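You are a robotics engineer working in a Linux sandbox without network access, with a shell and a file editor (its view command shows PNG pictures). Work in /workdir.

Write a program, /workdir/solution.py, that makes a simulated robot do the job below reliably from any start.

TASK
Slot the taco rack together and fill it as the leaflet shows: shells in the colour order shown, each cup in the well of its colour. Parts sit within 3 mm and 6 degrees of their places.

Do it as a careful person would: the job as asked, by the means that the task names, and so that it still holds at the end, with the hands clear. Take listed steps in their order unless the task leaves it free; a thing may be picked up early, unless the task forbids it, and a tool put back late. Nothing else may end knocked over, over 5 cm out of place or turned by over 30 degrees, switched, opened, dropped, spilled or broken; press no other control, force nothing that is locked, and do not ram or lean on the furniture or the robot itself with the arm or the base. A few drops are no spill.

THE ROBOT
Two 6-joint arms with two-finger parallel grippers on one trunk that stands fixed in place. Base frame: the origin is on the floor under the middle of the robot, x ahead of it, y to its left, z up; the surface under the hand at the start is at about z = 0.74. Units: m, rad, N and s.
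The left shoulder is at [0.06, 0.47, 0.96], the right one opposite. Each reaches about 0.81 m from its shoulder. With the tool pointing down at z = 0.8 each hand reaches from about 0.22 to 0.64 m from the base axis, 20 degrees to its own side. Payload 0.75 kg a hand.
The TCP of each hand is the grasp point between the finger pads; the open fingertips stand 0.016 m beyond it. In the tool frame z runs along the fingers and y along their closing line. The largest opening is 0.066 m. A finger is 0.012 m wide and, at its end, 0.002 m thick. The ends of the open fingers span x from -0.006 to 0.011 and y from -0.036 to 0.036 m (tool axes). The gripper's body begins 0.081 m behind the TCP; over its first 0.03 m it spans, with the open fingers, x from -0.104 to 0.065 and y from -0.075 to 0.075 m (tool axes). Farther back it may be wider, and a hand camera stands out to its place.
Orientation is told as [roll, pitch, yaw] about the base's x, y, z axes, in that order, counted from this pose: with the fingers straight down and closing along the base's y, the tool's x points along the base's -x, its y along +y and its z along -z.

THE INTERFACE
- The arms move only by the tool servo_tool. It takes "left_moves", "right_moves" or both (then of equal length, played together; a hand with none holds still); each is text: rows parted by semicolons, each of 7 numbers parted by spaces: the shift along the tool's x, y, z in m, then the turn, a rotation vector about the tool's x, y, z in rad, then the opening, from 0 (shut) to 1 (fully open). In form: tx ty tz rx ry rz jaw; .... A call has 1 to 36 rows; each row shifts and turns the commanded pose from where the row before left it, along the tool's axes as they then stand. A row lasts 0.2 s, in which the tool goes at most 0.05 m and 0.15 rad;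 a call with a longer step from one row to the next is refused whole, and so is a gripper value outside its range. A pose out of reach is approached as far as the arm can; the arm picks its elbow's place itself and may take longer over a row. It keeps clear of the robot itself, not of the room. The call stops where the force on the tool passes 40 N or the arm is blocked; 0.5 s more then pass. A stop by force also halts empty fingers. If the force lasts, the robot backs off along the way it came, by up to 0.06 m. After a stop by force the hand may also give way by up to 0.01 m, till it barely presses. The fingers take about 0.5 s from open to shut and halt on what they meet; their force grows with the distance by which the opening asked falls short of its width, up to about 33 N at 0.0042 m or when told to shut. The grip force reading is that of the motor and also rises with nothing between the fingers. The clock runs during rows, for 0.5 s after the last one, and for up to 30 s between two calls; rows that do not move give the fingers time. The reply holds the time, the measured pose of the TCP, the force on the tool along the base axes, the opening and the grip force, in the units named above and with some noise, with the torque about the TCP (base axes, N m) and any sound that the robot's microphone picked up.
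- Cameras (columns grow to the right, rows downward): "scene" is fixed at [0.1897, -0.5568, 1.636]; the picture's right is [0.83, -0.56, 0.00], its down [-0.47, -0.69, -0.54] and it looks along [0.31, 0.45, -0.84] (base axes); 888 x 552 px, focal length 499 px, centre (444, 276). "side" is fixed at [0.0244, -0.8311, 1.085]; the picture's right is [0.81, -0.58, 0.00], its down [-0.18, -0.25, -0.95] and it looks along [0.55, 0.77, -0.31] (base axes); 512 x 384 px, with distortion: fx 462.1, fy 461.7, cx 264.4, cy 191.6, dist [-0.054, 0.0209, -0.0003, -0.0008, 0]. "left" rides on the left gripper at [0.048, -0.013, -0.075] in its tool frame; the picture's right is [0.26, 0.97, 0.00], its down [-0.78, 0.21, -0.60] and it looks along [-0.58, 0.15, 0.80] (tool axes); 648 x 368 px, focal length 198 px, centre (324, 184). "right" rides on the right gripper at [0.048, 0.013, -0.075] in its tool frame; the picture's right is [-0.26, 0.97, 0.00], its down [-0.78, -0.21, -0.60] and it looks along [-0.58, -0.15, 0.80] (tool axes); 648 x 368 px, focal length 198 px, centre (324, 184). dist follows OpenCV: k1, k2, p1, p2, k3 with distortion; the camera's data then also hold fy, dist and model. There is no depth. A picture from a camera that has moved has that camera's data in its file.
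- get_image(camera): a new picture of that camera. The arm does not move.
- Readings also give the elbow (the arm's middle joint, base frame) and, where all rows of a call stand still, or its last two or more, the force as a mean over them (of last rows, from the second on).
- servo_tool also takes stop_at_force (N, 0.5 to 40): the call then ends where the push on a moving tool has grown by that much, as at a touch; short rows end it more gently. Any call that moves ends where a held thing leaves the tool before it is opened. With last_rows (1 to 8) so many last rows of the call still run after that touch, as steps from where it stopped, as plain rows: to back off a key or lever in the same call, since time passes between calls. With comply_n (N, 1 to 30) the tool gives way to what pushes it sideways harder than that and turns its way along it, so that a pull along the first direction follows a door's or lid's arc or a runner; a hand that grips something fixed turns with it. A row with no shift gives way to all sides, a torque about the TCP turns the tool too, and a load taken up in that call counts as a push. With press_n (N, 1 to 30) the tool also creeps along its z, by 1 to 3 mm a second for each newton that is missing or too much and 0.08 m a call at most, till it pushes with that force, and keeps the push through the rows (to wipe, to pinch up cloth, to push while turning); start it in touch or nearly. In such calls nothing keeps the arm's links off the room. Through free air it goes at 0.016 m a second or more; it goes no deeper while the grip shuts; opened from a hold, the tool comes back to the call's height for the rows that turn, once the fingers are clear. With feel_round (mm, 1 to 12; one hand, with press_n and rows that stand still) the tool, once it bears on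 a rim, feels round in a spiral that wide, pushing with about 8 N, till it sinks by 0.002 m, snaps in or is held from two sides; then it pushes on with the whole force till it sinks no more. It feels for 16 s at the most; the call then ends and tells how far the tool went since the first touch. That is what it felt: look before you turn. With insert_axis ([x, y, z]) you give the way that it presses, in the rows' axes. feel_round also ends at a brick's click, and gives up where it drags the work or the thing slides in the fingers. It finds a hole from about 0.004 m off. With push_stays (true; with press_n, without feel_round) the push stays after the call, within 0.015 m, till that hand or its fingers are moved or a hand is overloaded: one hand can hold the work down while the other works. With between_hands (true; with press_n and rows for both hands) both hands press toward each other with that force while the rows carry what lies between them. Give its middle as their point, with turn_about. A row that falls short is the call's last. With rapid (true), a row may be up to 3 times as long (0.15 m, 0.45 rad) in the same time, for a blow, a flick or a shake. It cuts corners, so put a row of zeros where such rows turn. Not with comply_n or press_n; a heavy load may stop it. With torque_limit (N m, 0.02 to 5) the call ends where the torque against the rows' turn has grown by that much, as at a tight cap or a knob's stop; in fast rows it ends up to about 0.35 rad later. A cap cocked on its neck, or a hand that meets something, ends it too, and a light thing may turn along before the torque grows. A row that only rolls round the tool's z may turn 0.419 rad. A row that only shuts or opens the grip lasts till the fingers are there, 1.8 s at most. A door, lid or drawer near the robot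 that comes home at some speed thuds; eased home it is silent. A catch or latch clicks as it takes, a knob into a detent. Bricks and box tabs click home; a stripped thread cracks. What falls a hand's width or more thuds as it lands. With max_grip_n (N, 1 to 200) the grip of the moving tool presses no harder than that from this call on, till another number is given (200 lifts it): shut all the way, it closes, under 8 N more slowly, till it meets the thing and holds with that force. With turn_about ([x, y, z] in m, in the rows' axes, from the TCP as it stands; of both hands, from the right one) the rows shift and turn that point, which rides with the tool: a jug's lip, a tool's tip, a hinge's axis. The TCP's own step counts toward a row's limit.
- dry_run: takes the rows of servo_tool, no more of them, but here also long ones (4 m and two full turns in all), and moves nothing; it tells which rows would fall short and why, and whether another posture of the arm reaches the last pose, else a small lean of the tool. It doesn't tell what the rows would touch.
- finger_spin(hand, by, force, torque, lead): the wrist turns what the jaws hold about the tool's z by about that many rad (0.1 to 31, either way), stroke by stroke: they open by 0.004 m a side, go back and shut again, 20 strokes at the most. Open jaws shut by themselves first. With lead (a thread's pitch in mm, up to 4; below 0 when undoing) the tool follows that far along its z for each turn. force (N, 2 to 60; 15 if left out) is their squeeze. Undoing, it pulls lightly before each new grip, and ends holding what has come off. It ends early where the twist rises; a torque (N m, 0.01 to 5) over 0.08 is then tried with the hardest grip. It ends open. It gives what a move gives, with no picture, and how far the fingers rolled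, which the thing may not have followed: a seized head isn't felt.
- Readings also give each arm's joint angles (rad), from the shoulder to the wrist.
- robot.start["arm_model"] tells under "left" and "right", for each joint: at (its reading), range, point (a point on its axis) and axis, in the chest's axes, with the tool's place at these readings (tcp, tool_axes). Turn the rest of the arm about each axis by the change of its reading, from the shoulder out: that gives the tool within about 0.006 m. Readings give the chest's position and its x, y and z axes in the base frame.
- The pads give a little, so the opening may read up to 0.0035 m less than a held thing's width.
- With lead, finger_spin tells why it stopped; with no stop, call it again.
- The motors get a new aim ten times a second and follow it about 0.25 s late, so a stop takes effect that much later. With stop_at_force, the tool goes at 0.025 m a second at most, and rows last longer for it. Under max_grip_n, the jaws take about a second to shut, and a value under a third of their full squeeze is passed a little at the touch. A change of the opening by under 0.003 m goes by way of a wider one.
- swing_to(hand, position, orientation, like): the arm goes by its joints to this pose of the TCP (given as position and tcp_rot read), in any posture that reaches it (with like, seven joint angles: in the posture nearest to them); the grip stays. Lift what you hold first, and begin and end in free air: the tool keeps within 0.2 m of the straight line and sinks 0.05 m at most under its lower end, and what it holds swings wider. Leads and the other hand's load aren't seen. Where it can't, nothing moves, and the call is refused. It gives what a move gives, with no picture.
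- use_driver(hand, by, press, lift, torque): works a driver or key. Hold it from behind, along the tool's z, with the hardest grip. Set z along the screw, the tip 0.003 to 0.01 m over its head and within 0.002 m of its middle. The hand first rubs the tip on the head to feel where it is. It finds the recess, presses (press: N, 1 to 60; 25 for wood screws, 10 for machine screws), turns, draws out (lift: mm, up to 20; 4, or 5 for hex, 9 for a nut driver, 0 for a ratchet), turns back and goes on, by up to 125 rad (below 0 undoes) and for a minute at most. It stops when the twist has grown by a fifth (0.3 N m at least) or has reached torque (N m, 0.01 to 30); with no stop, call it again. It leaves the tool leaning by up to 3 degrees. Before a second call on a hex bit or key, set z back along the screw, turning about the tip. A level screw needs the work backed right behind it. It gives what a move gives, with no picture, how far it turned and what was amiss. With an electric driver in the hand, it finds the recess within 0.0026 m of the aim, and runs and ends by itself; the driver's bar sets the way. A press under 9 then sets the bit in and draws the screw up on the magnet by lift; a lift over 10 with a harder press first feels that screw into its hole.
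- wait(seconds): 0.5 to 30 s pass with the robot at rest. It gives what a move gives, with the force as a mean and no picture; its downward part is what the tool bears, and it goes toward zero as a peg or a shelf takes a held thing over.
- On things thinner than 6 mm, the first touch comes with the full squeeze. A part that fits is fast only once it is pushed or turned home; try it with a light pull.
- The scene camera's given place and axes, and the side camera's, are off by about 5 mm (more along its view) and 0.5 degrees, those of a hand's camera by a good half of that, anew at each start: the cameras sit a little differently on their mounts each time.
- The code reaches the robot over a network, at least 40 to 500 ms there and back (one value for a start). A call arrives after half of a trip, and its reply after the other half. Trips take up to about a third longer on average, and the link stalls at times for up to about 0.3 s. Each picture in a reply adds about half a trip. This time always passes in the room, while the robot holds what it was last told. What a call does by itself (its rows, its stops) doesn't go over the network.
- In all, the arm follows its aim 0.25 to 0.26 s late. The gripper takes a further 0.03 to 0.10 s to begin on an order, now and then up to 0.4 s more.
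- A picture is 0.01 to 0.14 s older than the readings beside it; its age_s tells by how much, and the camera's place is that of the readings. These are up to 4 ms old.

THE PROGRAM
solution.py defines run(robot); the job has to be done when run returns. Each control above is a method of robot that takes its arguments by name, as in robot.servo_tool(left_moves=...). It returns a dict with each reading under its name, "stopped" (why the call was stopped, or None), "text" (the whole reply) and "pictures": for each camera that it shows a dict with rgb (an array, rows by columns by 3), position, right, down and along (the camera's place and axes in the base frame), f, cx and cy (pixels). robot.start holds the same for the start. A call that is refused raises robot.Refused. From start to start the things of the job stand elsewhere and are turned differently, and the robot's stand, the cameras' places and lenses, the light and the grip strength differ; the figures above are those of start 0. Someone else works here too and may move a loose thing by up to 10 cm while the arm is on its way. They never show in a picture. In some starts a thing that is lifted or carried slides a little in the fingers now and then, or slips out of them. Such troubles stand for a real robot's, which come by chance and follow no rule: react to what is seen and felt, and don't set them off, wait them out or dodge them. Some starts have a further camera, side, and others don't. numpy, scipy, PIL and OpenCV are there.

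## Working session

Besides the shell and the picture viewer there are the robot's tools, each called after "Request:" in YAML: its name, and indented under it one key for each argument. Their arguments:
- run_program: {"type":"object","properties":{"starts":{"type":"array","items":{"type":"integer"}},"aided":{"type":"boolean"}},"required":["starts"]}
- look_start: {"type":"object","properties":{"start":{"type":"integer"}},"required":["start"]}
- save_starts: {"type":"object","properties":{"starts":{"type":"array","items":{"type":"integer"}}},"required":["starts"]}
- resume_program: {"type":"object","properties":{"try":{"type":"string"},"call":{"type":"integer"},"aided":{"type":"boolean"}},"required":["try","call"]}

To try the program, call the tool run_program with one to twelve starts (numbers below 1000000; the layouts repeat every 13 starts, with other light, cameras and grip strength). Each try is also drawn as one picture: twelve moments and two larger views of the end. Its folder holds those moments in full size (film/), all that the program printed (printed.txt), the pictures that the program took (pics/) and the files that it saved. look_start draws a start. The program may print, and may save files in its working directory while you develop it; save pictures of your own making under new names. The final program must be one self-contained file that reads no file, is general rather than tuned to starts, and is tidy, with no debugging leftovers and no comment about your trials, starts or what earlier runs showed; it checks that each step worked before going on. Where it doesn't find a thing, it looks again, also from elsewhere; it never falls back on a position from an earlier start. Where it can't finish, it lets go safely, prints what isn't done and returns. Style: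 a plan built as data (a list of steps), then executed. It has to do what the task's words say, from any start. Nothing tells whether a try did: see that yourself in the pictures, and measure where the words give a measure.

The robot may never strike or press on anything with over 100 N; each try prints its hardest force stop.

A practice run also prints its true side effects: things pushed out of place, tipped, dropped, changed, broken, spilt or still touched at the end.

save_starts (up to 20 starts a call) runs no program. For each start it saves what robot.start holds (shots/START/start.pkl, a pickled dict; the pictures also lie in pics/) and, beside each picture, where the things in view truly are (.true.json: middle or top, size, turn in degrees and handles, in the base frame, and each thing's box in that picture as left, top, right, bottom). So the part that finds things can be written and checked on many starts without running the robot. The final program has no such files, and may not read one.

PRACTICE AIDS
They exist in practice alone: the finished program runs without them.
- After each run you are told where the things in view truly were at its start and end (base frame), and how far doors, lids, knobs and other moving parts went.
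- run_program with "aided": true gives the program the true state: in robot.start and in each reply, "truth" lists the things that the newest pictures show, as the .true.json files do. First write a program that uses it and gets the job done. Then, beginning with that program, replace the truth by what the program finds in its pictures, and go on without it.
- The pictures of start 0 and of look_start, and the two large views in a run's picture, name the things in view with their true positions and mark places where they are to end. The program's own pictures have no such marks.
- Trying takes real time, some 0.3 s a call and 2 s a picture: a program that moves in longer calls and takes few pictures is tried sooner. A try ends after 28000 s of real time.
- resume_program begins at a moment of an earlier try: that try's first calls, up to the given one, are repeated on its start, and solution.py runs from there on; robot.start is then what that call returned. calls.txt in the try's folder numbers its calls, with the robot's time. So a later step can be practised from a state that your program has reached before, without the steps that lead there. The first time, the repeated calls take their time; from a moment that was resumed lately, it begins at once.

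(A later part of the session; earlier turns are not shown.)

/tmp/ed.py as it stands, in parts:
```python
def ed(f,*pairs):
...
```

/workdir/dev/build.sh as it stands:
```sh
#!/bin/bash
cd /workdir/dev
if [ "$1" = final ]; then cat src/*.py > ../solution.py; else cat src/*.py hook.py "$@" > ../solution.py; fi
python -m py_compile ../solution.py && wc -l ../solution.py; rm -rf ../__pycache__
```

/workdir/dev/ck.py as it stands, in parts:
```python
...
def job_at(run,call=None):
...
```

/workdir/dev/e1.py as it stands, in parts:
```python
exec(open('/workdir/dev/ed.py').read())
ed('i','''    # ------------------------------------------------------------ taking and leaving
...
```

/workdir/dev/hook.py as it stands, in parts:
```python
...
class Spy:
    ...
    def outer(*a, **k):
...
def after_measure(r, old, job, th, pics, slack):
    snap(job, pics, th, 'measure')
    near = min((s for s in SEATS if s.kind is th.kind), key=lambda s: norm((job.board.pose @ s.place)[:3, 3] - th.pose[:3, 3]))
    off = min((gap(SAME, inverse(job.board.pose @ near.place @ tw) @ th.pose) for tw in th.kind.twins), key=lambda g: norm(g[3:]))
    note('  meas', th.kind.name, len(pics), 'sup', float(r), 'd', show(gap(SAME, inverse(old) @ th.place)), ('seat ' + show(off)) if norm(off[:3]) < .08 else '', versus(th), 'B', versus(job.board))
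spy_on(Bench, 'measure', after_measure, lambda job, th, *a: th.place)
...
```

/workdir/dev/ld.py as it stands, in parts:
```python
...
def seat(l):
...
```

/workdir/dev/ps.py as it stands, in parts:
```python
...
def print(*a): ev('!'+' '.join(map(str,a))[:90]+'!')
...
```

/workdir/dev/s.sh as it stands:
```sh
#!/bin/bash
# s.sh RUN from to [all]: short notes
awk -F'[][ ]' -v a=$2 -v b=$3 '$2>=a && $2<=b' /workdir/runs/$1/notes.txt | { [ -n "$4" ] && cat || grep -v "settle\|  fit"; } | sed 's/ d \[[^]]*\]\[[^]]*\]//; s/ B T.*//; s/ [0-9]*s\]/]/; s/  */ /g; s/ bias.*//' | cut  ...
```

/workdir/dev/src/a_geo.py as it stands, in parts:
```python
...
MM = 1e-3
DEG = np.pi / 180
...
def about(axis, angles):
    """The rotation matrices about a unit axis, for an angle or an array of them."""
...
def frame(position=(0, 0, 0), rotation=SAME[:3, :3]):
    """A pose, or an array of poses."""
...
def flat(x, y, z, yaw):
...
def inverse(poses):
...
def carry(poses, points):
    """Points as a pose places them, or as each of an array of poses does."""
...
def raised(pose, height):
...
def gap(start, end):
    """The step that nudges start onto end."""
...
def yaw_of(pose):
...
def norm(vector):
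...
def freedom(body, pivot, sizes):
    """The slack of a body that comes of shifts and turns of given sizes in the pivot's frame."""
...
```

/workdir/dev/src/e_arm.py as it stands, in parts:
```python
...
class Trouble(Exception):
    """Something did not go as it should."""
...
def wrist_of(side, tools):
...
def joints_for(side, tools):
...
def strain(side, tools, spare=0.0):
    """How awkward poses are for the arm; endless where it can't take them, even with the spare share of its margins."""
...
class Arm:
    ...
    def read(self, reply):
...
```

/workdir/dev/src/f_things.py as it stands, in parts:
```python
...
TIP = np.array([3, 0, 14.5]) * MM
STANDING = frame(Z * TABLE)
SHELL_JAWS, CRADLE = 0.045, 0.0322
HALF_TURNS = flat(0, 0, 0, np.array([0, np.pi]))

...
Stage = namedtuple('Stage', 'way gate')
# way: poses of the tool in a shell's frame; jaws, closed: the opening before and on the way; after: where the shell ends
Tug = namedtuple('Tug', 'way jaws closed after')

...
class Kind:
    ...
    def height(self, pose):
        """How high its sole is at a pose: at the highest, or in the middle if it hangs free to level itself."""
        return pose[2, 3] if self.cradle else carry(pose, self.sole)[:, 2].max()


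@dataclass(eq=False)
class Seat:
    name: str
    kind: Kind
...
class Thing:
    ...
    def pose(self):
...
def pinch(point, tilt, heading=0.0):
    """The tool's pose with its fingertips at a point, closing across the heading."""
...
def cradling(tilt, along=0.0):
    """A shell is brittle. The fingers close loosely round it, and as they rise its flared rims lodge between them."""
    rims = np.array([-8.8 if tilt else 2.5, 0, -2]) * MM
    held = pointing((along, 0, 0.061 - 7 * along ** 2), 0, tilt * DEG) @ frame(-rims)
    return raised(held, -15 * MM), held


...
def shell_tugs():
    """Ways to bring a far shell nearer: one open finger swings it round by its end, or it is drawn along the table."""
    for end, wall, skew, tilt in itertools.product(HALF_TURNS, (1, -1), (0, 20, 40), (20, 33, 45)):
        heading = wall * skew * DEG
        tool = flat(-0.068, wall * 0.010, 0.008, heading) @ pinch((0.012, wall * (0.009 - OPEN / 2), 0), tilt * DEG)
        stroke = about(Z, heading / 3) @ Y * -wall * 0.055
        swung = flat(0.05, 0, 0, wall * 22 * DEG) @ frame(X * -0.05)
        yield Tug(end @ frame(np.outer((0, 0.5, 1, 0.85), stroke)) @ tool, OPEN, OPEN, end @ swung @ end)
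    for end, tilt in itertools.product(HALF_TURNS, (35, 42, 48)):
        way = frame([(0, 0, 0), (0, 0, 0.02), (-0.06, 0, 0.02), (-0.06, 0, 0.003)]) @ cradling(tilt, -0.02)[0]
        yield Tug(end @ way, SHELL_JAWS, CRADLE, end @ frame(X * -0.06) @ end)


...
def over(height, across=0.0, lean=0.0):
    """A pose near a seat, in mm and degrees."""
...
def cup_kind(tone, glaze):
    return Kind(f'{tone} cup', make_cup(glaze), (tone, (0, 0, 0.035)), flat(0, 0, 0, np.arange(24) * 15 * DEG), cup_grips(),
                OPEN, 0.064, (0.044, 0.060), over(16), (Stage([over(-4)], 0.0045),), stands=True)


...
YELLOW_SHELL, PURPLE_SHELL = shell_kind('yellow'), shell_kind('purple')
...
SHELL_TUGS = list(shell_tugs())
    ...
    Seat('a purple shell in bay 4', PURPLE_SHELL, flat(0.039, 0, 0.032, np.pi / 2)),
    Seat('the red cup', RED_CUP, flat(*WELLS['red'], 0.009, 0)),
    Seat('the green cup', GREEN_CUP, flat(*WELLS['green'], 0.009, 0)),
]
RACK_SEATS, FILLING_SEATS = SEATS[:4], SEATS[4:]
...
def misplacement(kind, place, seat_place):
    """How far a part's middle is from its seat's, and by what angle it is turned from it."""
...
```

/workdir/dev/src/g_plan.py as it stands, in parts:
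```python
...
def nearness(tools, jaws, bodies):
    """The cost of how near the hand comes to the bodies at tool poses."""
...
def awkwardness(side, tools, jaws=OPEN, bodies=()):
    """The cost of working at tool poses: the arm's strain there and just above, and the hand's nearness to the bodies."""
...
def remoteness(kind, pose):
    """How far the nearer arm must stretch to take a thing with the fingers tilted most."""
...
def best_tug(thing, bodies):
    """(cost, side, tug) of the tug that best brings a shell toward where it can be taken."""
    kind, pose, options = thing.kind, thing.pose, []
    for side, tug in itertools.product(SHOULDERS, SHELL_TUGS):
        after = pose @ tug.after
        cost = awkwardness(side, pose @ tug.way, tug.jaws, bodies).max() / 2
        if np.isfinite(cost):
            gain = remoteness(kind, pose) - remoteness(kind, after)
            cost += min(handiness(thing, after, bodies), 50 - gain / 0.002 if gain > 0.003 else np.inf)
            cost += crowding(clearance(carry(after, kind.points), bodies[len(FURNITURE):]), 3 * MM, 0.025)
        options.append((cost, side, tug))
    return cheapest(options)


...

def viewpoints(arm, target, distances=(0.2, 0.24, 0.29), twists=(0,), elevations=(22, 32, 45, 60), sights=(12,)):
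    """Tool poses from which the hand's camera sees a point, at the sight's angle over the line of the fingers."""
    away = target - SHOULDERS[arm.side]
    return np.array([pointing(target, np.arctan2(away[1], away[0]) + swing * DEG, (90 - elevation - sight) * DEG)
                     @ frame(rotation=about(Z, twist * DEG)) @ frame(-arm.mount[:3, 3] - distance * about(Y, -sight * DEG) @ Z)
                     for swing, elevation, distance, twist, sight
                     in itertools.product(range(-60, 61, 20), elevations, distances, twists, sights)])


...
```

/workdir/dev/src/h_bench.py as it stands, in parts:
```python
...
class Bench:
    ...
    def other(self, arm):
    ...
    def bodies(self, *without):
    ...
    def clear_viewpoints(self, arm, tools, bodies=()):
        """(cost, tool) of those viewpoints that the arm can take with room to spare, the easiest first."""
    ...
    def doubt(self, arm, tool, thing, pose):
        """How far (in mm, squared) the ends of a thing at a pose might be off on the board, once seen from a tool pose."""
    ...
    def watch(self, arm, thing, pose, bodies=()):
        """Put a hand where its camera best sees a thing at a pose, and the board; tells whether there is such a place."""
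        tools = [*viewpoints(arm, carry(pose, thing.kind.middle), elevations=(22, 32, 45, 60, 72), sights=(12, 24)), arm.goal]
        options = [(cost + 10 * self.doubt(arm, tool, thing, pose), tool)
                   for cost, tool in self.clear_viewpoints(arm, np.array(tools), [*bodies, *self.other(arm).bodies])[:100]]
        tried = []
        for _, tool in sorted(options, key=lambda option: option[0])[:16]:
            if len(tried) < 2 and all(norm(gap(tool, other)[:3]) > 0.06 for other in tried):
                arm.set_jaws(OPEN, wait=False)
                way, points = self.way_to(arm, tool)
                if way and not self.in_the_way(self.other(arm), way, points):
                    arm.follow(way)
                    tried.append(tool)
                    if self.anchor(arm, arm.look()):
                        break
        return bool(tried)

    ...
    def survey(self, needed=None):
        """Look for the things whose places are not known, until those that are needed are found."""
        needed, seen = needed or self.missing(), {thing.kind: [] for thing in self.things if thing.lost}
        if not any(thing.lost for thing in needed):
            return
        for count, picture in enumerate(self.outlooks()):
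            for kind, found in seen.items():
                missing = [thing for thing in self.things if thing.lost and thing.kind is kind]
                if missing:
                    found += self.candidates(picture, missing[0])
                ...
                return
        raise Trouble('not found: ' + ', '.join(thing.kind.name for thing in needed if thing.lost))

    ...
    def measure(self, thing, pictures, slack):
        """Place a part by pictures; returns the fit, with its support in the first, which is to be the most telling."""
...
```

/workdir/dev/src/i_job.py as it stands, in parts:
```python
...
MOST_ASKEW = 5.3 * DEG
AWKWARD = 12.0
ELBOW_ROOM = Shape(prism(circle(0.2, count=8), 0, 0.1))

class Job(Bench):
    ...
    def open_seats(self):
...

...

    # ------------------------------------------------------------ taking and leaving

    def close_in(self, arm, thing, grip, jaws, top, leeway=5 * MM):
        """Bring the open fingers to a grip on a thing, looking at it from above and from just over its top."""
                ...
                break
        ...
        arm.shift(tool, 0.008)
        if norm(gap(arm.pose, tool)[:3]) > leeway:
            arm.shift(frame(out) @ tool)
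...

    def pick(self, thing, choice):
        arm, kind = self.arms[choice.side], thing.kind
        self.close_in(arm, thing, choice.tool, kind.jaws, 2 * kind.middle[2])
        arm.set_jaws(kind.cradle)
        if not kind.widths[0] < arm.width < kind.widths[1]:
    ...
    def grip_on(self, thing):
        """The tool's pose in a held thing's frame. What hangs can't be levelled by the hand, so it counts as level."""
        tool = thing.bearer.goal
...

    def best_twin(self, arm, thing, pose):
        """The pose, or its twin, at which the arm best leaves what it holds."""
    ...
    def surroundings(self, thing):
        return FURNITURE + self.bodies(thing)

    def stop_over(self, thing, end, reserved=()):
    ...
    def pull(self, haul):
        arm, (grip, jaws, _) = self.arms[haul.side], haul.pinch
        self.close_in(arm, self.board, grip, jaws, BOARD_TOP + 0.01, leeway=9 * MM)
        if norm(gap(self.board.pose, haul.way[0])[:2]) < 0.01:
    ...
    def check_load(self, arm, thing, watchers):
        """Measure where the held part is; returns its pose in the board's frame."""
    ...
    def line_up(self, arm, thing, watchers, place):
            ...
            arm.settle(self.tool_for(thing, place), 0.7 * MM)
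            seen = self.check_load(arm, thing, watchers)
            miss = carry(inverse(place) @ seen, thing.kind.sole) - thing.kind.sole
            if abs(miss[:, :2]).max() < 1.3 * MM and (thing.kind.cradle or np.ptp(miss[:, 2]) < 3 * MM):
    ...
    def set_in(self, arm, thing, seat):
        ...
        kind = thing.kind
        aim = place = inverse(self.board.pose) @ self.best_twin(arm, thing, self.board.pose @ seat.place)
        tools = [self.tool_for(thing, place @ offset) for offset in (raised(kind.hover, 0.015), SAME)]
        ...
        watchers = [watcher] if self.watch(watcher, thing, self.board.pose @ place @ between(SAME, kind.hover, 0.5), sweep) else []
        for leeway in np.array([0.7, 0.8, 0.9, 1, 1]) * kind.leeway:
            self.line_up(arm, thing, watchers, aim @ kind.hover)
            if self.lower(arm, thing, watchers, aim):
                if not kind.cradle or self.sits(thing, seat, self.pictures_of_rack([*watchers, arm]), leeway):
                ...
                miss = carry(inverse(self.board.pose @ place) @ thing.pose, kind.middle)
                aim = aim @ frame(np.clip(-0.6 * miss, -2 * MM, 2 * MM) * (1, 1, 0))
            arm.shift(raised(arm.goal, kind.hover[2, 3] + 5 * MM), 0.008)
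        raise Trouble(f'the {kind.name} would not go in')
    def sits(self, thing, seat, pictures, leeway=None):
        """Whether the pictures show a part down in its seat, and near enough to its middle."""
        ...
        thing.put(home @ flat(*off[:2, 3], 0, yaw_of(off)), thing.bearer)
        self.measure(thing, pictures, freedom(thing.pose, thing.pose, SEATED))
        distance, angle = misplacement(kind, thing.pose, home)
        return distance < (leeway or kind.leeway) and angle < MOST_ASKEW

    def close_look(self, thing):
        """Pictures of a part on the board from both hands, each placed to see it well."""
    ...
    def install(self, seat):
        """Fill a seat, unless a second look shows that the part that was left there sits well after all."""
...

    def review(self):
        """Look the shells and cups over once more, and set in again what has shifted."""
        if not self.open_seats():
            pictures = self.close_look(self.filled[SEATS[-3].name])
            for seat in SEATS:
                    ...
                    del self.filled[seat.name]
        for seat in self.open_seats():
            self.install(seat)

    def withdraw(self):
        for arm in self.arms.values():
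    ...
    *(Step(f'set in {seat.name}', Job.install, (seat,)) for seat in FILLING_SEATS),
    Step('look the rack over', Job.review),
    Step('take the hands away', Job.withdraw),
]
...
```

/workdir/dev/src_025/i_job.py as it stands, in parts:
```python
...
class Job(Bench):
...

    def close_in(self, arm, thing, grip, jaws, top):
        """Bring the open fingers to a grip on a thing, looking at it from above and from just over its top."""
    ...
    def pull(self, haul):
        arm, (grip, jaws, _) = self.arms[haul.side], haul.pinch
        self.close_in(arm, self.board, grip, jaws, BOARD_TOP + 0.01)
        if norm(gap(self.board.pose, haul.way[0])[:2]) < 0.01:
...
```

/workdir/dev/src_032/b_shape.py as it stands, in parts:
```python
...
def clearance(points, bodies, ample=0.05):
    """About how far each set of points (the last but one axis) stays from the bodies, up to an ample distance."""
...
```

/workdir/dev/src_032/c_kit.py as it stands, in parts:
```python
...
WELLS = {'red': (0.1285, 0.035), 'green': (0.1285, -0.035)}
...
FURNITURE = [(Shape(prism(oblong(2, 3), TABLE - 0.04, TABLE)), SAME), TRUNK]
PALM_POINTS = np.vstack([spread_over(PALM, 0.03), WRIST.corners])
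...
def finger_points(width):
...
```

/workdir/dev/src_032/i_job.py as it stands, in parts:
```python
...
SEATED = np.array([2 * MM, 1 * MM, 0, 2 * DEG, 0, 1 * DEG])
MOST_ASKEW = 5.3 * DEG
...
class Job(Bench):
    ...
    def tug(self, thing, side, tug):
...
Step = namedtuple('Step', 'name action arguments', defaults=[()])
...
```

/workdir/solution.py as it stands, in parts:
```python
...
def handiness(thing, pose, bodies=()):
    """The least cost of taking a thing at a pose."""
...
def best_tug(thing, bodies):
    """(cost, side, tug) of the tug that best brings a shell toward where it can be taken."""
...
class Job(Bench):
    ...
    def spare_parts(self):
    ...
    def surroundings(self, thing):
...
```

```bash
cd /workdir/dev; cat ed.py; cat src/a_geo.py | sed -n 1,136p | grep -n "def \|^[A-Z_, ]* =" | head -60; sed -n 1,100p src/c_kit.py | grep -n -A14 "def make_shell\|^FINGER\|def finger_points"; cat res.sh
```

```text
def ed(f,*pairs):
    p='/workdir/dev/'+(f if '/' in f or f.endswith('.py') else 'src/'+{'a':'a_geo','b':'b_shape','c':'c_kit','d':'d_vision','e':'e_arm','f':'f_things','g':'g_plan','h':'h_bench','i':'i_job'}[f]+'.py')
    s=open(p).read()
    for a,b in zip(pairs[::2],pairs[1::2]):
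        if isinstance(a,tuple):
            assert s.count(a[0])==1,(f,a[0],s.count(a[0])); i=s.index(a[0]); j=s.index(a[1],i+1) if a[1] else len(s); s=s[:i]+b+s[j:]
        else:
            assert s.count(a)==1,(f,a,s.count(a)); s=s.replace(a,b)
    open(p,'w').write(s)
12:X, Y, Z = np.eye(3)
13:MM = 1e-3
14:DEG = np.pi / 180
15:SAME = np.eye(4)
18:def turn(vector):
23:def about(axis, angles):
30:def turn_of(rotation):
39:def frame(position=(0, 0, 0), rotation=SAME[:3, :3]):
46:def flat(x, y, z, yaw):
50:def inverse(poses):
55:def carry(poses, points):
61:def nudged(pose, step):
66:def raised(pose, height):
70:def gap(start, end):
75:def between(start, end, share):
79:def yaw_of(pose):
83:def lean_of(pose):
87:def wrap(angle, period=2 * np.pi):
91:def unit(vectors):
95:def norm(vector):
99:def passed_on(slack, body, other):
104:def freedom(body, pivot, sizes):
109:def slack_of(spread):
115:def cheapest(options):
120:def batches(items, size):
124:def grid(x_range, y_range, pitch):
128:def excess(value, limit, scale):
133:def crowding(room, least, ample):
36:def make_shell(tone):
37-    rings, wall = [], 2.2
38-    for angle in np.linspace(0, np.pi, 25):
39-        x, z = -68 * np.cos(angle), 2.5 + 58.5 * abs(np.sin(angle)) ** 1.07
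40-        y = 9.8 + 0.13 * z
41-        half = [(9.8, 0), (y, z), (y - wall, z), (10.1 - wall, wall)]
42-        rings.append(np.array([(x, y, z) for y, z in half] + [(x, -y, z) for y, z in half[::-1]]) * MM)
43-    return Shape(skin(rings), tone, creases=False)
44-
45-
46-BOARD = make_board()
47-FOOT = plate([(48.3, 0), (50, 1.7), (50, 36.7), (44.7, 42), (35.1, 42), (33.6, 38.9), (33.6, 22), (27.2, 22),
48-              (27.2, 38.9), (25.7, 42)], 'orange')
49-RAIL = plate([(108, 0), (110, 3), (110, 15.7), (116.2, 15.7), (116.2, 3), (118.2, 0), (127, 0), (127, 38), (121, 44)]
50-             + [(bay + x, z) for bay in (75, 25) for x, z in
--
79:FINGERS = {side: make_finger(side) for side in (1, -1)}
80:FINGER_EDGES = {side: make_finger_edges(side) for side in (1, -1)}
81-PALM = Shape(prism(oblong(0.169, 0.150, (-0.0195, 0)), -0.130, -0.081))
82-WRIST = Shape(prism(circle(0.055, count=8), -0.260, -0.130))
83-LINK = Shape(prism(circle(0.05, count=8), -0.04, 0.33))
84-TRUNK = (Shape(prism(oblong(0.4, 1.6, (TABLE_FRONT - 0.2, 0)), TABLE, 0.838)), SAME)
85-FURNITURE = [(Shape(prism(oblong(2, 3), TABLE - 0.04, TABLE)), SAME), TRUNK]
86-PALM_POINTS = np.vstack([spread_over(PALM, 0.03), WRIST.corners])
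87:FINGER_POINTS = np.array([(3 + side * (5 + 0.28 * back), 2 + 0.39 * back, 15.5 - back)
88-                          for back in np.arange(0, 70, 7) for side in (-1, 1)]) * MM
89-
90-
91-def pair(fingers, width, tool=SAME):
92-    return [(shape, tool @ frame(Y * side * width / 2)) for side, shape in fingers.items()]
93-
94-
95-def hand_bodies(width, tool):
96-    return pair(FINGERS, width, tool) + [(PALM, tool), (WRIST, tool)]
97-
98-
99:def finger_points(width):
100-    return np.vstack([(FINGER_POINTS + Y * width / 2) * (1, side, 1) for side in (1, -1)])
#!/bin/bash
# res.sh RUN CALL [STOP_AFTER text] [extra files]: build a solution that resumes from a checkpoint
cd /workdir/dev
python - "$1" "$2" "$3" > /tmp/resume.py <<'P'
import pickle,sys,base64
d=pickle.load(open('/workdir/runs/%s/checks.pkl'%sys.argv[1],'rb'))[int(sys.argv[2])]
print('import base64\nRESUME = pickle.loads(base64.b64decode(%r))'%base64.b64encode(d))
if sys.argv[3]: print('STOP_AFTER = %r'%sys.argv[3])
P
shift; shift; shift; ./build.sh /tmp/resume.py "$@"
```

```bash
cd /workdir/dev; export OMP_NUM_THREADS=1 OPENBLAS_NUM_THREADS=1; cat src/*.py > /tmp/all.py; cat > /tmp/t1.py <<'E'
exec(open('/tmp/all.py').read())
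np.set_printoptions(precision=1,suppress=True,linewidth=200)
k=YELLOW_SHELL
nb=[(k.shape, STANDING@flat(0,y,0.032,0)) for y in (-0.05,0.05)]
me=STANDING@flat(0,0,0.032,0)
for name,tools,jaws in (('take45',k.grips.tool,0.045),('take41+6',raised(k.grips.tool,0.006),0.041),('take42+5',raised(k.grips.tool,0.005),0.042),('held38',k.grips.held,0.038),('held-4 45',raised(k.grips.held,0.008),0.045)):
    t=me@tools
    print(name,'fing',clearance(carry(t,finger_points(jaws)),nb)*1e3,'palm',clearance(carry(t,PALM_POINTS),nb)*1e3, 'tipz',carry(tools,TIP)[:,2]*1e3)
E
python /tmp/t1.py; sed -n 60,79p src/c_kit.py
```

```text
take45 fing [-2.5 -2.6 -4.6 -3.8 -5.8 -6. ] palm [50.  50.  49.6 47.5 47.3 43.5] tipz [[ 5.7  0.  29.5]
 [-5.   0.  27.7]
 [-4.1  0.  26.1]
 [-2.9  0.  24.8]
 [-2.   0.  24.2]
 [-1.2  0.  23.7]]
take41+6 fing [ 1.5 -0.6 -1.7 -2.6 -2.1 -4.6] palm [50.  50.  50.  50.  50.  47.5] tipz [[ 5.7  0.  35.5]
 [-5.   0.  33.7]
 [-4.1  0.  32.1]
 [-2.9  0.  30.8]
 [-2.   0.  30.2]
 [-1.2  0.  29.7]]
take42+5 fing [ 0.5 -1.  -2.4 -2.9 -2.4 -5.1] palm [50.  50.  50.  50.  50.  46.8] tipz [[ 5.7  0.  34.5]
 [-5.   0.  32.7]
 [-4.1  0.  31.1]
 [-2.9  0.  29.8]
 [-2.   0.  29.2]
 [-1.2  0.  28.7]]
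held38 fing [ 4.7  3.2  0.4  0.7 -1.7 -1.3] palm [50. 50. 50. 50. 50. 50.] tipz [[ 5.7  0.  44.5]
 [-5.   0.  42.7]
 [-4.1  0.  41.1]
 [-2.9  0.  39.8]
 [-2.   0.  39.2]
 [-1.2  0.  38.7]]
held-4 45 fing [ 4.8  2.3  2.  -0.1 -0.7 -2.7] palm [50. 50. 50. 50. 50. 50.] tipz [[ 5.7  0.  52.5]
 [-5.   0.  50.7]
 [-4.1  0.  49.1]
 [-2.9  0.  47.8]
 [-2.   0.  47.2]
 [-1.2  0.  46.7]]
    """A finger, a little oversize, with its tip's inner edge in the plane y = 0."""
    sections = [(17, -2.5, 9.5, -0.7, 2.7), (-24, -17, 17, 2.8, 20.2), (-38, -22, 20.5, 4.3, 25),
                (-42.5, -24, 25, 4.8, 26.5), (-49, -26, 28.5, 5.3, 26.5), (-56, -28, 28, 6, 26.5),
                (-61, -28, 23, 6.3, 27), (-72, -28, 23, 6.3, 40)]
    rings = [np.array([(back, inner, z), (back, outer, z), (front, outer, z), (front, inner, z)]) * [1, side, 1] * MM
             for z, back, front, inner, outer in sections]
    return Shape(skin([ring[::side] for ring in rings]))


def make_finger_edges(side):
    """The straight edges of a finger that its hand's camera sees against the table."""
    edges = [((-3.01, 0.26, 11.58), (-24.58, 6.23, -48.26), -X), ((9.03, 4.56, 10.41), (15.9, 19.15, -23.42), X + Y / 3),
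             ((24.12, 8.71, -44.31), (23.95, 20.05, -42.66), X + Z), ((7.43, 0.01, 15.73), (-0.07, -0.2, 15.32), Z),
             ((5.98, 7.36, -55.81), (13.88, 7.56, -55.74), Z)]
    mirror = np.array([1, side, 1])
    return Shape([], lines=[(a * mirror * MM, b * mirror * MM, X - Z, out * mirror, 'grey') for a, b, out in edges],
                 spacing=0.7 * MM)


FINGERS = {side: make_finger(side) for side in (1, -1)}
```

```bash
cd /workdir/dev; cp -r src src_033pre; cat > /tmp/e.py <<'E'
exec(open('/workdir/dev/ed.py').read())
ed('h',
"""        tools = [*viewpoints(arm, carry(pose, thing.kind.middle), elevations=(22, 32, 45, 60, 72), sights=(12, 24)), arm.goal]
        options = [(cost + 10 * self.doubt(arm, tool, thing, pose), tool)
                   for cost, tool in self.clear_viewpoints(arm, np.array(tools), [*bodies, *self.other(arm).bodies])[:100]]
""",
"""        tools = viewpoints(arm, carry(pose, thing.kind.middle), (0.2, 0.24, 0.29), range(-60, 61, 30), (22, 32, 45, 60, 72), (12, 24))
        clear = self.clear_viewpoints(arm, np.array([*tools, arm.goal]), [*bodies, *self.other(arm).bodies])
        options = [(cost + 10 * self.doubt(arm, tool, thing, pose), tool) for cost, tool in clear[:300]]
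""",
"""        raise Trouble('not found: '""",
"""        self.decoys.clear()
        raise Trouble('not found: '""")
ed('g', "def viewpoints(arm, target, distances=(0.2, 0.24, 0.29), twists=(0,), elevations=(22, 32, 45, 60), sights=(12,)):",
        "def viewpoints(arm, target, distances, twists, elevations=(22, 32, 45, 60), sights=(12,)):")
ed('f',
"SHELL_JAWS, CRADLE = 0.045, 0.0322\n", "SHELL_JAWS, RACKED_JAWS, CRADLE = 0.045, 0.041, 0.0322\nROCKER = 0.037  # how far over its sole lies the point that a hanging shell levels itself about\n",
"""        return pose[2, 3] if self.cradle else carry(pose, self.sole)[:, 2].max()
""",
"""        return pose[2, 3] if self.cradle else carry(pose, self.sole)[:, 2].max()

    def landing(self, pose):
        \"\"\"The pose that counts for setting it down: what hangs can't be levelled by the hand, but levels itself.\"\"\"
        return flat(*pose[:3, 3], yaw_of(pose)) @ frame(-X * ROCKER * pose[2, 0]) if self.cradle else pose
""",
"-8.8 if tilt", "-6.8 if tilt",
"flat(*WELLS['red'], 0.009, 0)", "flat(*WELLS['red'], 0.011, 0)",
"flat(*WELLS['green'], 0.009, 0)", "flat(*WELLS['green'], 0.011, 0)",
"over(16), (Stage([over(-4)], 0.0045),)", "over(14), (Stage([over(-5)], 0.004),)",
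)
ed('i',
"def close_in(self, arm, thing, grip, jaws, top, leeway=5 * MM):", "def close_in(self, arm, thing, grip, jaws, top):",
"if norm(gap(arm.pose, tool)[:3]) > leeway:", "if norm(gap(arm.pose, tool)[:3]) > 8.5 * MM:",
"BOARD_TOP + 0.01, leeway=9 * MM)", "BOARD_TOP + 0.01)",
"""        self.close_in(arm, thing, choice.tool, kind.jaws, 2 * kind.middle[2])
""",
"""        grip, jaws = (raised(choice.tool, 6 * MM), RACKED_JAWS) if thing in self.racked() else (choice.tool, kind.jaws)
        self.close_in(arm, thing, grip, jaws, 2 * kind.middle[2])
""",
"""    # ------------------------------------------------------------ taking and leaving
""",
"""    def racked(self):
        return [thing for thing in self.parts if thing.kind.cradle and thing.bearer is self.board]

    # ------------------------------------------------------------ taking and leaving
""",
('''        """The tool's pose in a held thing's frame.''', "    def best_twin"),
'''        """The tool's pose in a held thing's frame."""
        return inverse(thing.kind.landing(thing.bearer.goal @ thing.place)) @ thing.bearer.goal

''',
"""        return FURNITURE + self.bodies(thing)
""",
"""        \"\"\"What the hand must keep clear of to take or leave a thing; shells in the rack leave each other just room.\"\"\"
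        return FURNITURE + self.bodies(thing, *(self.racked() if thing in self.racked() else ()))
""",
"""            seen = self.check_load(arm, thing, watchers)
""",
"""            seen = thing.kind.landing(self.check_load(arm, thing, watchers))
""",
"""        for leeway in np.array([0.7, 0.8, 0.9, 1, 1]) * kind.leeway:
            self.line_up(arm, thing, watchers, aim @ kind.hover)
""",
"""        for leeway in np.array([0.65, 0.75, 0.85, 1, 1]) * kind.leeway:
            aim = place @ frame(allowance)
            self.line_up(arm, thing, watchers, aim @ kind.hover)
""",
"        aim = place = inverse(", "        place = inverse(",
"""else []
        for leeway""", """else []
        allowance = np.zeros(3)
        for leeway""",
"""                aim = aim @ frame(np.clip(-0.6 * miss, -2 * MM, 2 * MM) * (1, 1, 0))
""",
"""                allowance = np.clip(allowance - np.clip(0.6 * miss, -2 * MM, 2 * MM), -MOST_ALLOWANCE, MOST_ALLOWANCE)
""",
"AWKWARD = 12.0\n", "MOST_ALLOWANCE = np.array([4, 1.2, 0]) * MM\nAWKWARD = 12.0\n",
"""        self.measure(thing, pictures, freedom(thing.pose, thing.pose, SEATED))
        distance, angle = misplacement(kind, thing.pose, home)
        return distance < (leeway or kind.leeway) and angle < MOST_ASKEW
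""",
"""        doubt = norm(self.measure(thing, pictures, freedom(thing.pose, thing.pose, SEATED)).slack[:2])
        distance, angle = misplacement(kind, thing.pose, home)
        return np.hypot(distance, doubt) < (leeway or kind.leeway) and angle < MOST_ASKEW
""",
("""        if not self.open_seats():
            pictures""", "        for seat in self.open_seats():\n            self.install"),
"""        for seat in FILLING_SEATS:
            thing = self.filled.get(seat.name)
            if thing and not self.sits(thing, seat, self.close_look(thing), 1.2 * seat.kind.leeway):
                del self.filled[seat.name]
""")
ed('hook.py', "'sup', float(r), 'd'", "'sup', float(r.support), 'sig', float(norm(r.slack[:2]) * 1e3), 'd'")
E
python /tmp/e.py; grep -n "def norm" -A2 src/a_geo.py; grep -n "def slack_of" -A5 src/a_geo.py; grep -n "measure\|anchor" mock.py ps.py
```

```text
95:def norm(vector):
96-    return float(np.linalg.norm(vector))
97-
109:def slack_of(spread):
110-    """The slack that has a given covariance."""
111-    sizes, axes = np.linalg.eigh(spread)
112-    return axes * np.sqrt(np.maximum(sizes, 0))
113-
114-
ps.py:17:Job.survey=lambda j,*a:None; Job.calibrate=lambda j:j.withdraw(); Job.holds=lambda *a:True; Job.measure_load=Job.measure=lambda *a:.9; Job.sits=lambda *a,**k:True
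```

```bash
cd /workdir/dev; export OMP_NUM_THREADS=1 OPENBLAS_NUM_THREADS=1; cat > /tmp/e.py <<'E'
exec(open('/workdir/dev/ed.py').read())
ed('f',
"Tug = namedtuple('Tug', 'way jaws closed after')", "Tug = namedtuple('Tug', 'way jaws closed after cost', defaults=[0])",
"""    for end, tilt in itertools.product(HALF_TURNS, (35, 42, 48)):
""",
"""    for end, wall, skew, tilt in itertools.product(HALF_TURNS, (1, -1), (55, 70), (33, 45)):
        heading = wall * skew * DEG
        tool = flat(-0.068, wall * 0.010, 0.008, heading) @ pinch((0.016, wall * 0.017, 0), tilt * DEG)
        stroke = about(Z, 2 * heading / 3) @ Y * -wall * 0.06
        swung = flat(0.075, 0, 0, wall * 15 * DEG) @ frame(X * -0.05)
        yield Tug(end @ frame(np.outer((0, 0.5, 1, 0.85), stroke)) @ tool, 0, 0, end @ swung @ end, cost=8)
    for end, tilt in itertools.product(HALF_TURNS, (35, 42, 48)):
""",
'''"""Ways to bring a far shell nearer: one open finger swings it round by its end, or it is drawn along the table."""''',
'''"""Ways to bring a far shell nearer: one open finger or the shut pair swings it by its end, or it is drawn along."""''')
ed('g', "cost = awkwardness(side, pose @ tug.way, tug.jaws, bodies).max() / 2", "cost = tug.cost + awkwardness(side, pose @ tug.way, tug.jaws, bodies).max() / 2")
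ed('i', ("    def review(self):", "    def withdraw"),
'''    def review(self, seat):
        """Look at a part once more, and set it in again if it has shifted."""
        thing = self.filled.get(seat.name)
        if not (thing and self.sits(thing, seat, self.close_look(thing), 1.2 * seat.kind.leeway)):
            self.filled.pop(seat.name, None)
            self.install(seat)

''',
"    Step('look the rack over', Job.review),\n", "    *(Step(f'check {seat.name}', Job.review, (seat,)) for seat in FILLING_SEATS),\n")
E
python /tmp/e.py; cat ps.py; cat ck.py; ./s.sh 032_start149 525 560 | cut -c1-200 | head -40
```

```text
"""plan-only simulator: python ps.py LEVEL n...   (n%13 = layout; LEVEL 0 plain, 1 shaken, 2 strongly shaken)"""
exec(open('/workdir/dev/ck.py').read())
import builtins
TT={0:(52,-61),1:(52,-67),2:(53,-67),3:(53.5,-58),4:(52,-59),5:(51,-64),6:(52,-51),7:(51,-61),8:(53,-66),9:(53,-63),10:(52,-62),11:(57,-47),12:(53,-61)}
LEV=int(sys.argv[1]); T=[]; rng=None; VERB=len(sys.argv)==3
def ev(s):
    T.append(s)
    if VERB: builtins.print(s,flush=True)
def print(*a): ev('!'+' '.join(map(str,a))[:90]+'!')
xy=lambda p:'(%.0f,%.0f,%.0f)'%(p[0,3]*100,p[1,3]*100,yaw_of(p)/DEG)
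def shake(p,mm,deg): return flat(*(p[:2,3]+rng.normal(0,mm*MM,2)),TABLE,yaw_of(p)+rng.normal(0,deg*DEG))
def send(a,aims): a.joints=joints_for(a.side,a.goal)
def jaws(a,w,wait=True):
    a.jaw=w/OPEN; a.width=w if w else a.grab
def swing(a,p): a.goal=p; a.on_track=True; send(a,0)
Arm.send,Arm.set_jaws,Arm.swing=send,jaws,swing; Arm.look=lambda a:None; Arm.settle=lambda a,p,*k:a.shift(p); Arm.relax=lambda a:None
Job.survey=lambda j,*a:None; Job.calibrate=lambda j:j.withdraw(); Job.holds=lambda *a:True; Job.measure_load=Job.measure=lambda *a:.9; Job.sits=lambda *a,**k:True
Job.pictures_of_rack=lambda *a:[]; Job.close_look=lambda *a:[]
Job.sight=lambda j,*a,**k:np.zeros(6)
class Sc:
    def tone(s,*a): return np.ones((4,4),np.float32)
    def project(s,p): return np.full(p.shape[:-1]+(2,),2.)
    def shows(s,p): return np.ones(len(p),bool)
def watch(j,arm,thing,pose,bodies=()): j.park(arm); return True
Job.watch=watch
def lower(j,arm,thing,w,place):
    for st in thing.kind.stages:
        for o in st.way: arm.shift(j.tool_for(thing,place@o))
    arm.shift(j.tool_for(thing,place@nudged(SAME,rng.normal(0,1,6)*(.001,.0005,0,0,0,.01))))
    c=awkwardness(arm.side,arm.goal[None],thing.kind.release,j.surroundings(thing))[0]
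    ev('>%.0f'%c); return True
Job.lower=lower
def wrapm(name,before=None,after=None):
    f=getattr(Job,name)
    def g(j,*a,**k):
        if before: before(j,*a)
        r=f(j,*a,**k)
        if after: after(j,*a)
        return r
    setattr(Job,name,g)
def short(t): return t.kind.name[0]+t.kind.name.split()[1][0]
def bpick(j,t,c): j.arms[c.side].grab=np.mean(t.kind.widths); ev('%s:%s%d/%.0f'%(short(t),c.side[0].upper(),c.grip,c.cost)); N['lift']+=t.kind.cradle>0; N['worst']=max(N['worst'],c.cost)
def apick(j,t,c): t.place=t.place@nudged(SAME,rng.normal(0,1,6)*(.0015,0,.0015,0,.02,0))
wrapm('pick',bpick,apick)
def aput(j,a,t,p): t.place=shake(t.place,2,1.5); ev('put'+xy(t.pose))
wrapm('put_down',None,aput)
def atug(j,t,s,g): t.place=shake(t.place,3,3); ev(('DRAW' if g.closed<OPEN else 'TUG')+xy(t.pose)); N['tug']+=1
wrapm('tug',None,atug)
def bpull(j,h): j.arms[h.side].grab=.02
def apull(j,h): j.board.place=shake(j.board.place,4,1.5); ev('HAUL%s%d'%(h.side[0].upper(),h.steps)+xy(j.board.pose)); N['haul']+=1
wrapm('pull',bpull,apull)
def fits(j,t):
    o=[x.body for x in j.things if x.root is not t]
    return clearance(carry(t.pose,t.kind.points),o)>.012 and .24<t.pose[0,3]<.78
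def setup(j,n):
    b,h,l,p=world(n%13); j.scene=Sc()
    for t,s in zip([j.board,j.holder,j.bystanders[1]],(b,h,l)): t.place,t.lost=s.place,False
    j.bystanders[0].place,j.bystanders[0].lost=flat(*np.array(TT[n%13])/100,TABLE,0),False
    sh=[x.place for x in p[4:8]]; rng.shuffle(sh)
    for t,s in zip(j.parts[4:],sh+[x.place for x in p[8:]]): t.place,t.lost=s,False
    for t in [j.board,j.holder]+j.parts[4:]:
        P=t.place
        for k in range(30):
            t.place=shake(P,*[(3,1),(10,6),(25,15 if t in(j.board,j.holder) else 40)][LEV])
            if fits(j,t): break
        else: t.place=P
    for a in j.arms.values(): a.goal=pointing((.35,.2*a.sign,1.),0); a.on_track=True; a.width=OPEN; send(a,0)
PLAN[0]=Step("cal",Job.withdraw); R0.Refused=KeyError; _i=Job.__init__
for n in map(int,sys.argv[2:]):
    rng=np.random.default_rng(n); T.clear(); N=dict(lift=0,tug=0,haul=0,worst=0); t0=time.time()
    Job.__init__=lambda j,r:(_i(j,r),setup(j,n),globals().update(J=j))[0]
    run(R0); ok='is built' in T[-1]; tr=sum(x[0]=='!' for x in T)-1
    builtins.print(n,n%13,"OK" if ok else "FAIL","trouble",tr,*["%s %d"%kv for kv in N.items()],"maxleave",max([float(x[1:]) for x in T if x[0]==">"]+[0]),"%.0fs"%(time.time()-t0),*(["\n   "," ".join(k for k,g in itertools.groupby(T[:-1]))[:700]] if tr or not ok or N["haul"]>4 or N["lift"]>8 else []),flush=True)
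import resource; builtins.print("peak MB", resource.getrusage(resource.RUSAGE_SELF).ru_maxrss//1024)
exec(open('/workdir/dev/tp.py').read().split("if __name__")[0])
class R0:
    blank = dict(rgb=np.zeros((4, 4, 3), np.uint8), f=1, cx=1, cy=1, position=Z, right=X, down=Y, along=Z)
    start={'pictures': {c: None for c in ('scene', 'left', 'right')}}
for c in R0.start['pictures']: R0.start['pictures'][c]=R0.blank
for s in SHOULDERS: R0.start.update({s + '_position': X, s + '_tcp_rot': X, s + '_width': 0})
def job_at(run,call=None):
    C=pickle.load(open(f'/workdir/runs/{run}/checks.pkl','rb')); call=max(c for c in C if call is None or c<=call); d=pickle.loads(C[call]); job=Job(R0)
    ref = lambda b: None if b is None else job.arms[b] if isinstance(b, str) else job.things[b]
    for s, a in job.arms.items():
        vars(a).update(d['arms'][s]); a.lens = View(SAME, *d['lens'][s])
    for t, (p, b, l) in zip(job.things, d['things']): t.place, t.bearer, t.lost = p, ref(b), l
    job.scene_pose, job.filled = d['scene_pose'], {k: ref(t) for k, t in d['filled'].items()}
    print('ck',call,d['step']); return job
[526] meas purple shell 2 sup 0.72 seat [-0.8 -1.6 0.6][-1. 3.2 -0. ] T[ 1 -3 1] y-0 t0
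[526] meas purple shell 2 sup 0.79 seat [ 1.2 -1.2 -0. ][-0.6 0. 0.3] T[ 1 -3 0] y-0 t0
[526] SITS a purple shell in bay 2 True
[526] let go
[532] meas purple shell 2 sup 0.88 seat [ 1.3 -1.3 -0.1][-0.4 0.3 0.5] T[ 1 -3 -1] y0 t0
[532] meas purple shell 2 sup 0.88 seat [ 1.6 -1.3 -0. ][-0.5 -0. 0.6] T[ 1 -3 -1] y0 t0
[532] SITS a purple shell in bay 2 True
[532] STEP set in a purple shell in bay 4
[532] PRINT set in a purple shell in bay 4: no arm can get at the purple shell
[534] RECOVERED
[534] PRINT set in a purple shell in bay 4: no arm can get at the purple shell
[535] RECOVERED
[535] PRINT set in a purple shell in bay 4: no arm can get at the purple shell
[535] RECOVERED
[535] PRINT set in a purple shell in bay 4: no arm can get at the purple shell
[535] RECOVERED
[535] PRINT set in a purple shell in bay 4: no arm can get at the purple shell
[535] RECOVERED
[535] PRINT set in a purple shell in bay 4: no arm can get at the purple shell
[535] STEP put everything down and take the hands away
[535] RECOVERED
[537] PRINT Not done: set in a purple shell in bay 4; set in the red cup; set in the green cup; look the rack over; take the hands
[538] PRINT END 0,-1,0 0,0,0 0,0,0 0,0,0 1,1,1 -1,-3,1! -1,-1,1 -- -- --
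[538] wall 1743 cpu 216 MB 364
```

```bash
cd /workdir/dev; export OMP_NUM_THREADS=1 OPENBLAS_NUM_THREADS=1; sed -i 's/Job.measure_load=Job.measure=lambda \*a:.9/Job.measure_load=lambda *a:.9; Job.measure=lambda *a:None/' ps.py; cat > /tmp/t2.py <<'E'
exec(open('/workdir/dev/ck.py').read())
j=job_at('032_start149',532)
for t in j.spare_parts():
    if t.kind.cradle:
        print(t.kind.name,t.pose[:2,3],yaw_of(t.pose)/DEG, handiness(t,t.pose,j.surroundings(t)))
        c,s,g=best_tug(t,j.surroundings(t)); print(c,s,g.jaws,g.cost, (t.pose@g.after)[:2,3], yaw_of(t.pose@g.after)/DEG)
E
python /tmp/t2.py; (python ps.py 0 0 1 2 3 4 5 6 > /tmp/ps_a.txt 2>&1 &) ; ./res.sh 032_start149 532; python -c "import ast;ast.parse(open('/workdir/solution.py').read())"
```

```text
ck 532 set in a purple shell in bay 4
purple shell [ 0.72 -0.29] 93.94285728156396 inf
inf left 0.066 0 [ 0.74 -0.28] 115.94285728156396
2363 ../solution.py
```

```bash
cd /workdir/dev; export OMP_NUM_THREADS=1 OPENBLAS_NUM_THREADS=1; cat > /tmp/t2.py <<'E'
exec(open('/workdir/dev/ck.py').read())
j=job_at('032_start149',532)
np.set_printoptions(precision=3)
for t in j.spare_parts():
    if t.kind.cradle:
        B=j.surroundings(t); print(t.pose[:2,3])
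        for i,g in enumerate(SHELL_TUGS):
            if g.cost:
                w=t.pose@g.way
                print(i,np.linalg.norm(wrist_of('right',w),axis=-1),strain('right',w),nearness(w,g.jaws,B),awkwardness('right',w,g.jaws,B).max(),'%.3f'%(remoteness(t.kind,t.pose)-remoteness(t.kind,t.pose@g.after)))
E
python /tmp/t2.py
```

```text
ck 532 set in a purple shell in bay 4
[ 0.718 -0.289]
36 [0.73  0.754 0.779 0.771] [inf inf inf inf] [  inf   inf 0.216 0.216] inf -0.044
37 [0.761 0.784 0.808 0.801] [inf inf inf inf] [14.442 10.737  2.75   2.75 ] inf -0.044
38 [0.746 0.767 0.789 0.782] [inf inf inf inf] [  inf 0.219 0.216 0.216] inf -0.044
39 [0.78  0.801 0.823 0.816] [inf inf inf inf] [ inf 2.75 2.75 2.75] inf -0.044
40 [0.609 0.585 0.562 0.568] [  inf   inf 2.153 5.554] [  inf   inf 6.307   inf] inf 0.052
41 [0.582 0.558 0.534 0.541] [  inf 3.645 0.744 0.921] [inf inf inf inf] inf 0.052
42 [0.593 0.574 0.555 0.561] [   inf 11.723  0.885  1.902] [  inf 5.592 0.216 0.216] inf 0.052
43 [0.562 0.542 0.523 0.529] [7.599 7.683   inf   inf] [ inf  inf 2.75 2.75] inf 0.052
44 [0.667 0.638 0.609 0.618] [inf inf inf inf] [0.216 0.216 0.216 0.216] inf 0.002
45 [0.652 0.622 0.593 0.602] [inf inf inf inf] [2.75 2.75 2.75 2.75] inf 0.002
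46 [0.644 0.617 0.59  0.598] [inf inf inf inf] [0.216 0.216 0.216 0.216] inf 0.002
47 [0.621 0.594 0.566 0.574] [  inf   inf 9.325   inf] [2.75 2.75 2.75 2.75] inf 0.002
48 [0.779 0.796 0.813 0.808] [inf inf inf inf] [0.216 0.216 0.216 0.216] inf 0.025
49 [0.815 0.831 0.848 0.843] [inf inf inf inf] [2.75 2.75 2.75 2.75] inf 0.025
50 [0.787 0.8   0.814 0.81 ] [inf inf inf inf] [0.216 0.216 0.216 0.216] inf 0.025
51 [0.824 0.837 0.85  0.846] [inf inf inf inf] [2.75 2.75 2.75 2.75] inf 0.025
```

```bash
cd /workdir/dev; export OMP_NUM_THREADS=1 OPENBLAS_NUM_THREADS=1; cat >> /tmp/t2.py <<'E'
        for o in j.things: print(o.kind.name,o.pose[:2,3],int(yaw_of(o.pose)/DEG), o.bearer is not None)
        for i in (40,41,42,43):
            g=SHELL_TUGS[i]; w=t.pose@g.way
            print(i,carry(w,TIP)[:,0,:2].ravel(), joints_for('right',w)[[0,2]].ravel())
            for o in j.things:
                if o is not t and nearness(w,0,[o.body]).max()>3: print('   ',o.kind.name,clearance(carry(w,finger_points(0)),[o.body]),clearance(carry(w,PALM_POINTS),[o.body]))
E
python /tmp/t2.py | tail -32
```

```text
42 [0.593 0.574 0.555 0.561] [   inf 11.723  0.885  1.902] [  inf 5.592 0.216 0.216] inf 0.052
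43 [0.562 0.542 0.523 0.529] [7.599 7.683   inf   inf] [ inf  inf 2.75 2.75] inf 0.052
44 [0.667 0.638 0.609 0.618] [inf inf inf inf] [0.216 0.216 0.216 0.216] inf 0.002
45 [0.652 0.622 0.593 0.602] [inf inf inf inf] [2.75 2.75 2.75 2.75] inf 0.002
46 [0.644 0.617 0.59  0.598] [inf inf inf inf] [0.216 0.216 0.216 0.216] inf 0.002
47 [0.621 0.594 0.566 0.574] [  inf   inf 9.325   inf] [2.75 2.75 2.75 2.75] inf 0.002
48 [0.779 0.796 0.813 0.808] [inf inf inf inf] [0.216 0.216 0.216 0.216] inf 0.025
49 [0.815 0.831 0.848 0.843] [inf inf inf inf] [2.75 2.75 2.75 2.75] inf 0.025
50 [0.787 0.8   0.814 0.81 ] [inf inf inf inf] [0.216 0.216 0.216 0.216] inf 0.025
51 [0.824 0.837 0.85  0.846] [inf inf inf inf] [2.75 2.75 2.75 2.75] inf 0.025
board [ 0.406 -0.025] 152 False
holder [0.556 0.363] 0 False
turntable [9. 0.] 0 False
leaflet [ 0.701 -0.668] 13 False
cross foot [ 0.538 -0.095] -117 True
cross foot [0.336 0.011] -117 True
notched rail [ 0.452 -0.015] 152 True
notched rail [ 0.422 -0.07 ] 152 True
yellow shell [ 0.504 -0.077] 62 True
yellow shell [ 0.416 -0.031] 64 True
purple shell [ 0.718 -0.289] 93 False
purple shell [ 0.462 -0.053] 63 True
red cup [0.399 0.277] 14 False
green cup [0.241 0.157] -134 False
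40 [ 0.755 -0.36   0.73  -0.343  0.705 -0.327  0.713 -0.332] [ 0.064  1.425  0.196  0.368  1.063 -0.721  0.127  1.048  0.966  0.473  0.678 -0.856]
    leaflet [0.05 0.05 0.05 0.05] [-0.     0.001  0.008  0.002]
41 [ 0.755 -0.36   0.73  -0.343  0.705 -0.327  0.713 -0.332] [ 0.029  1.199  0.754  0.765  0.667 -1.14   0.092  0.998  1.178  1.01   0.481 -1.394]
    leaflet [0.05  0.049 0.05  0.05 ] [-0.002  0.006  0.005  0.001]
42 [ 0.754 -0.365  0.732 -0.345  0.71  -0.325  0.716 -0.331] [ 0.098  1.223  0.606  0.247  0.775 -0.449  0.179  1.022  1.02   0.249  0.55  -0.414]
    leaflet [0.042 0.05  0.05  0.05 ] [-0.001  0.009  0.029  0.022]
43 [ 0.754 -0.365  0.732 -0.345  0.71  -0.325  0.716 -0.331] [ 0.079  1.1    0.961  0.65   0.4   -0.855  0.163  0.964  1.252  0.859  0.237 -1.027]
    leaflet [0.041 0.05  0.05  0.05 ] [-0.     0.006  0.028  0.021]
```

```bash
cd /workdir/dev; grep -n "LEAFLET" -A4 src/c_kit.py | head -20; ls /workdir/runs/032_start149 /workdir/runs/032_start149/film | head -30; cat /tmp/ps_a.txt; ls /workdir/shots/6/pics
```

```text
56:LEAFLET = Shape(prism([(0, 0), (0.004, 0), (0.138, 0.265), (0.134, 0.265)], -0.21, 0.21, (X, Z, -Y)), 'paper', spacing=4 * MM)
57-
58-
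59-def make_finger(side):
60-    """A finger, a little oversize, with its tip's inner edge in the plane y = 0."""
/workdir/runs/032_start149:
calls.txt
checks.pkl
film
film.png
log.pkl
notes.txt
pics
printed.txt
solution.py
views.pkl

/workdir/runs/032_start149/film:
00_0s.png
01_59s.png
02_99s.png
03_123s.png
04_189s.png
05_261s.png
06_369s.png
07_512s.png
08_699s.png
09_818s.png
10_958s.png
11_1020s.png
0 0 OK trouble 0 lift 5 tug 2 haul 2 worst 5 maxleave 2.0 8s
1 1 OK trouble 0 lift 6 tug 0 haul 2 worst 2 maxleave 0.0 8s
2 2 OK trouble 0 lift 5 tug 0 haul 2 worst 5 maxleave 3.0 10s
000_left.json
000_left.png
000_left.true.json
000_right.json
000_right.png
000_right.true.json
000_scene.json
000_scene.png
000_scene.true.json
000_side.json
000_side.png
000_side.true.json
```

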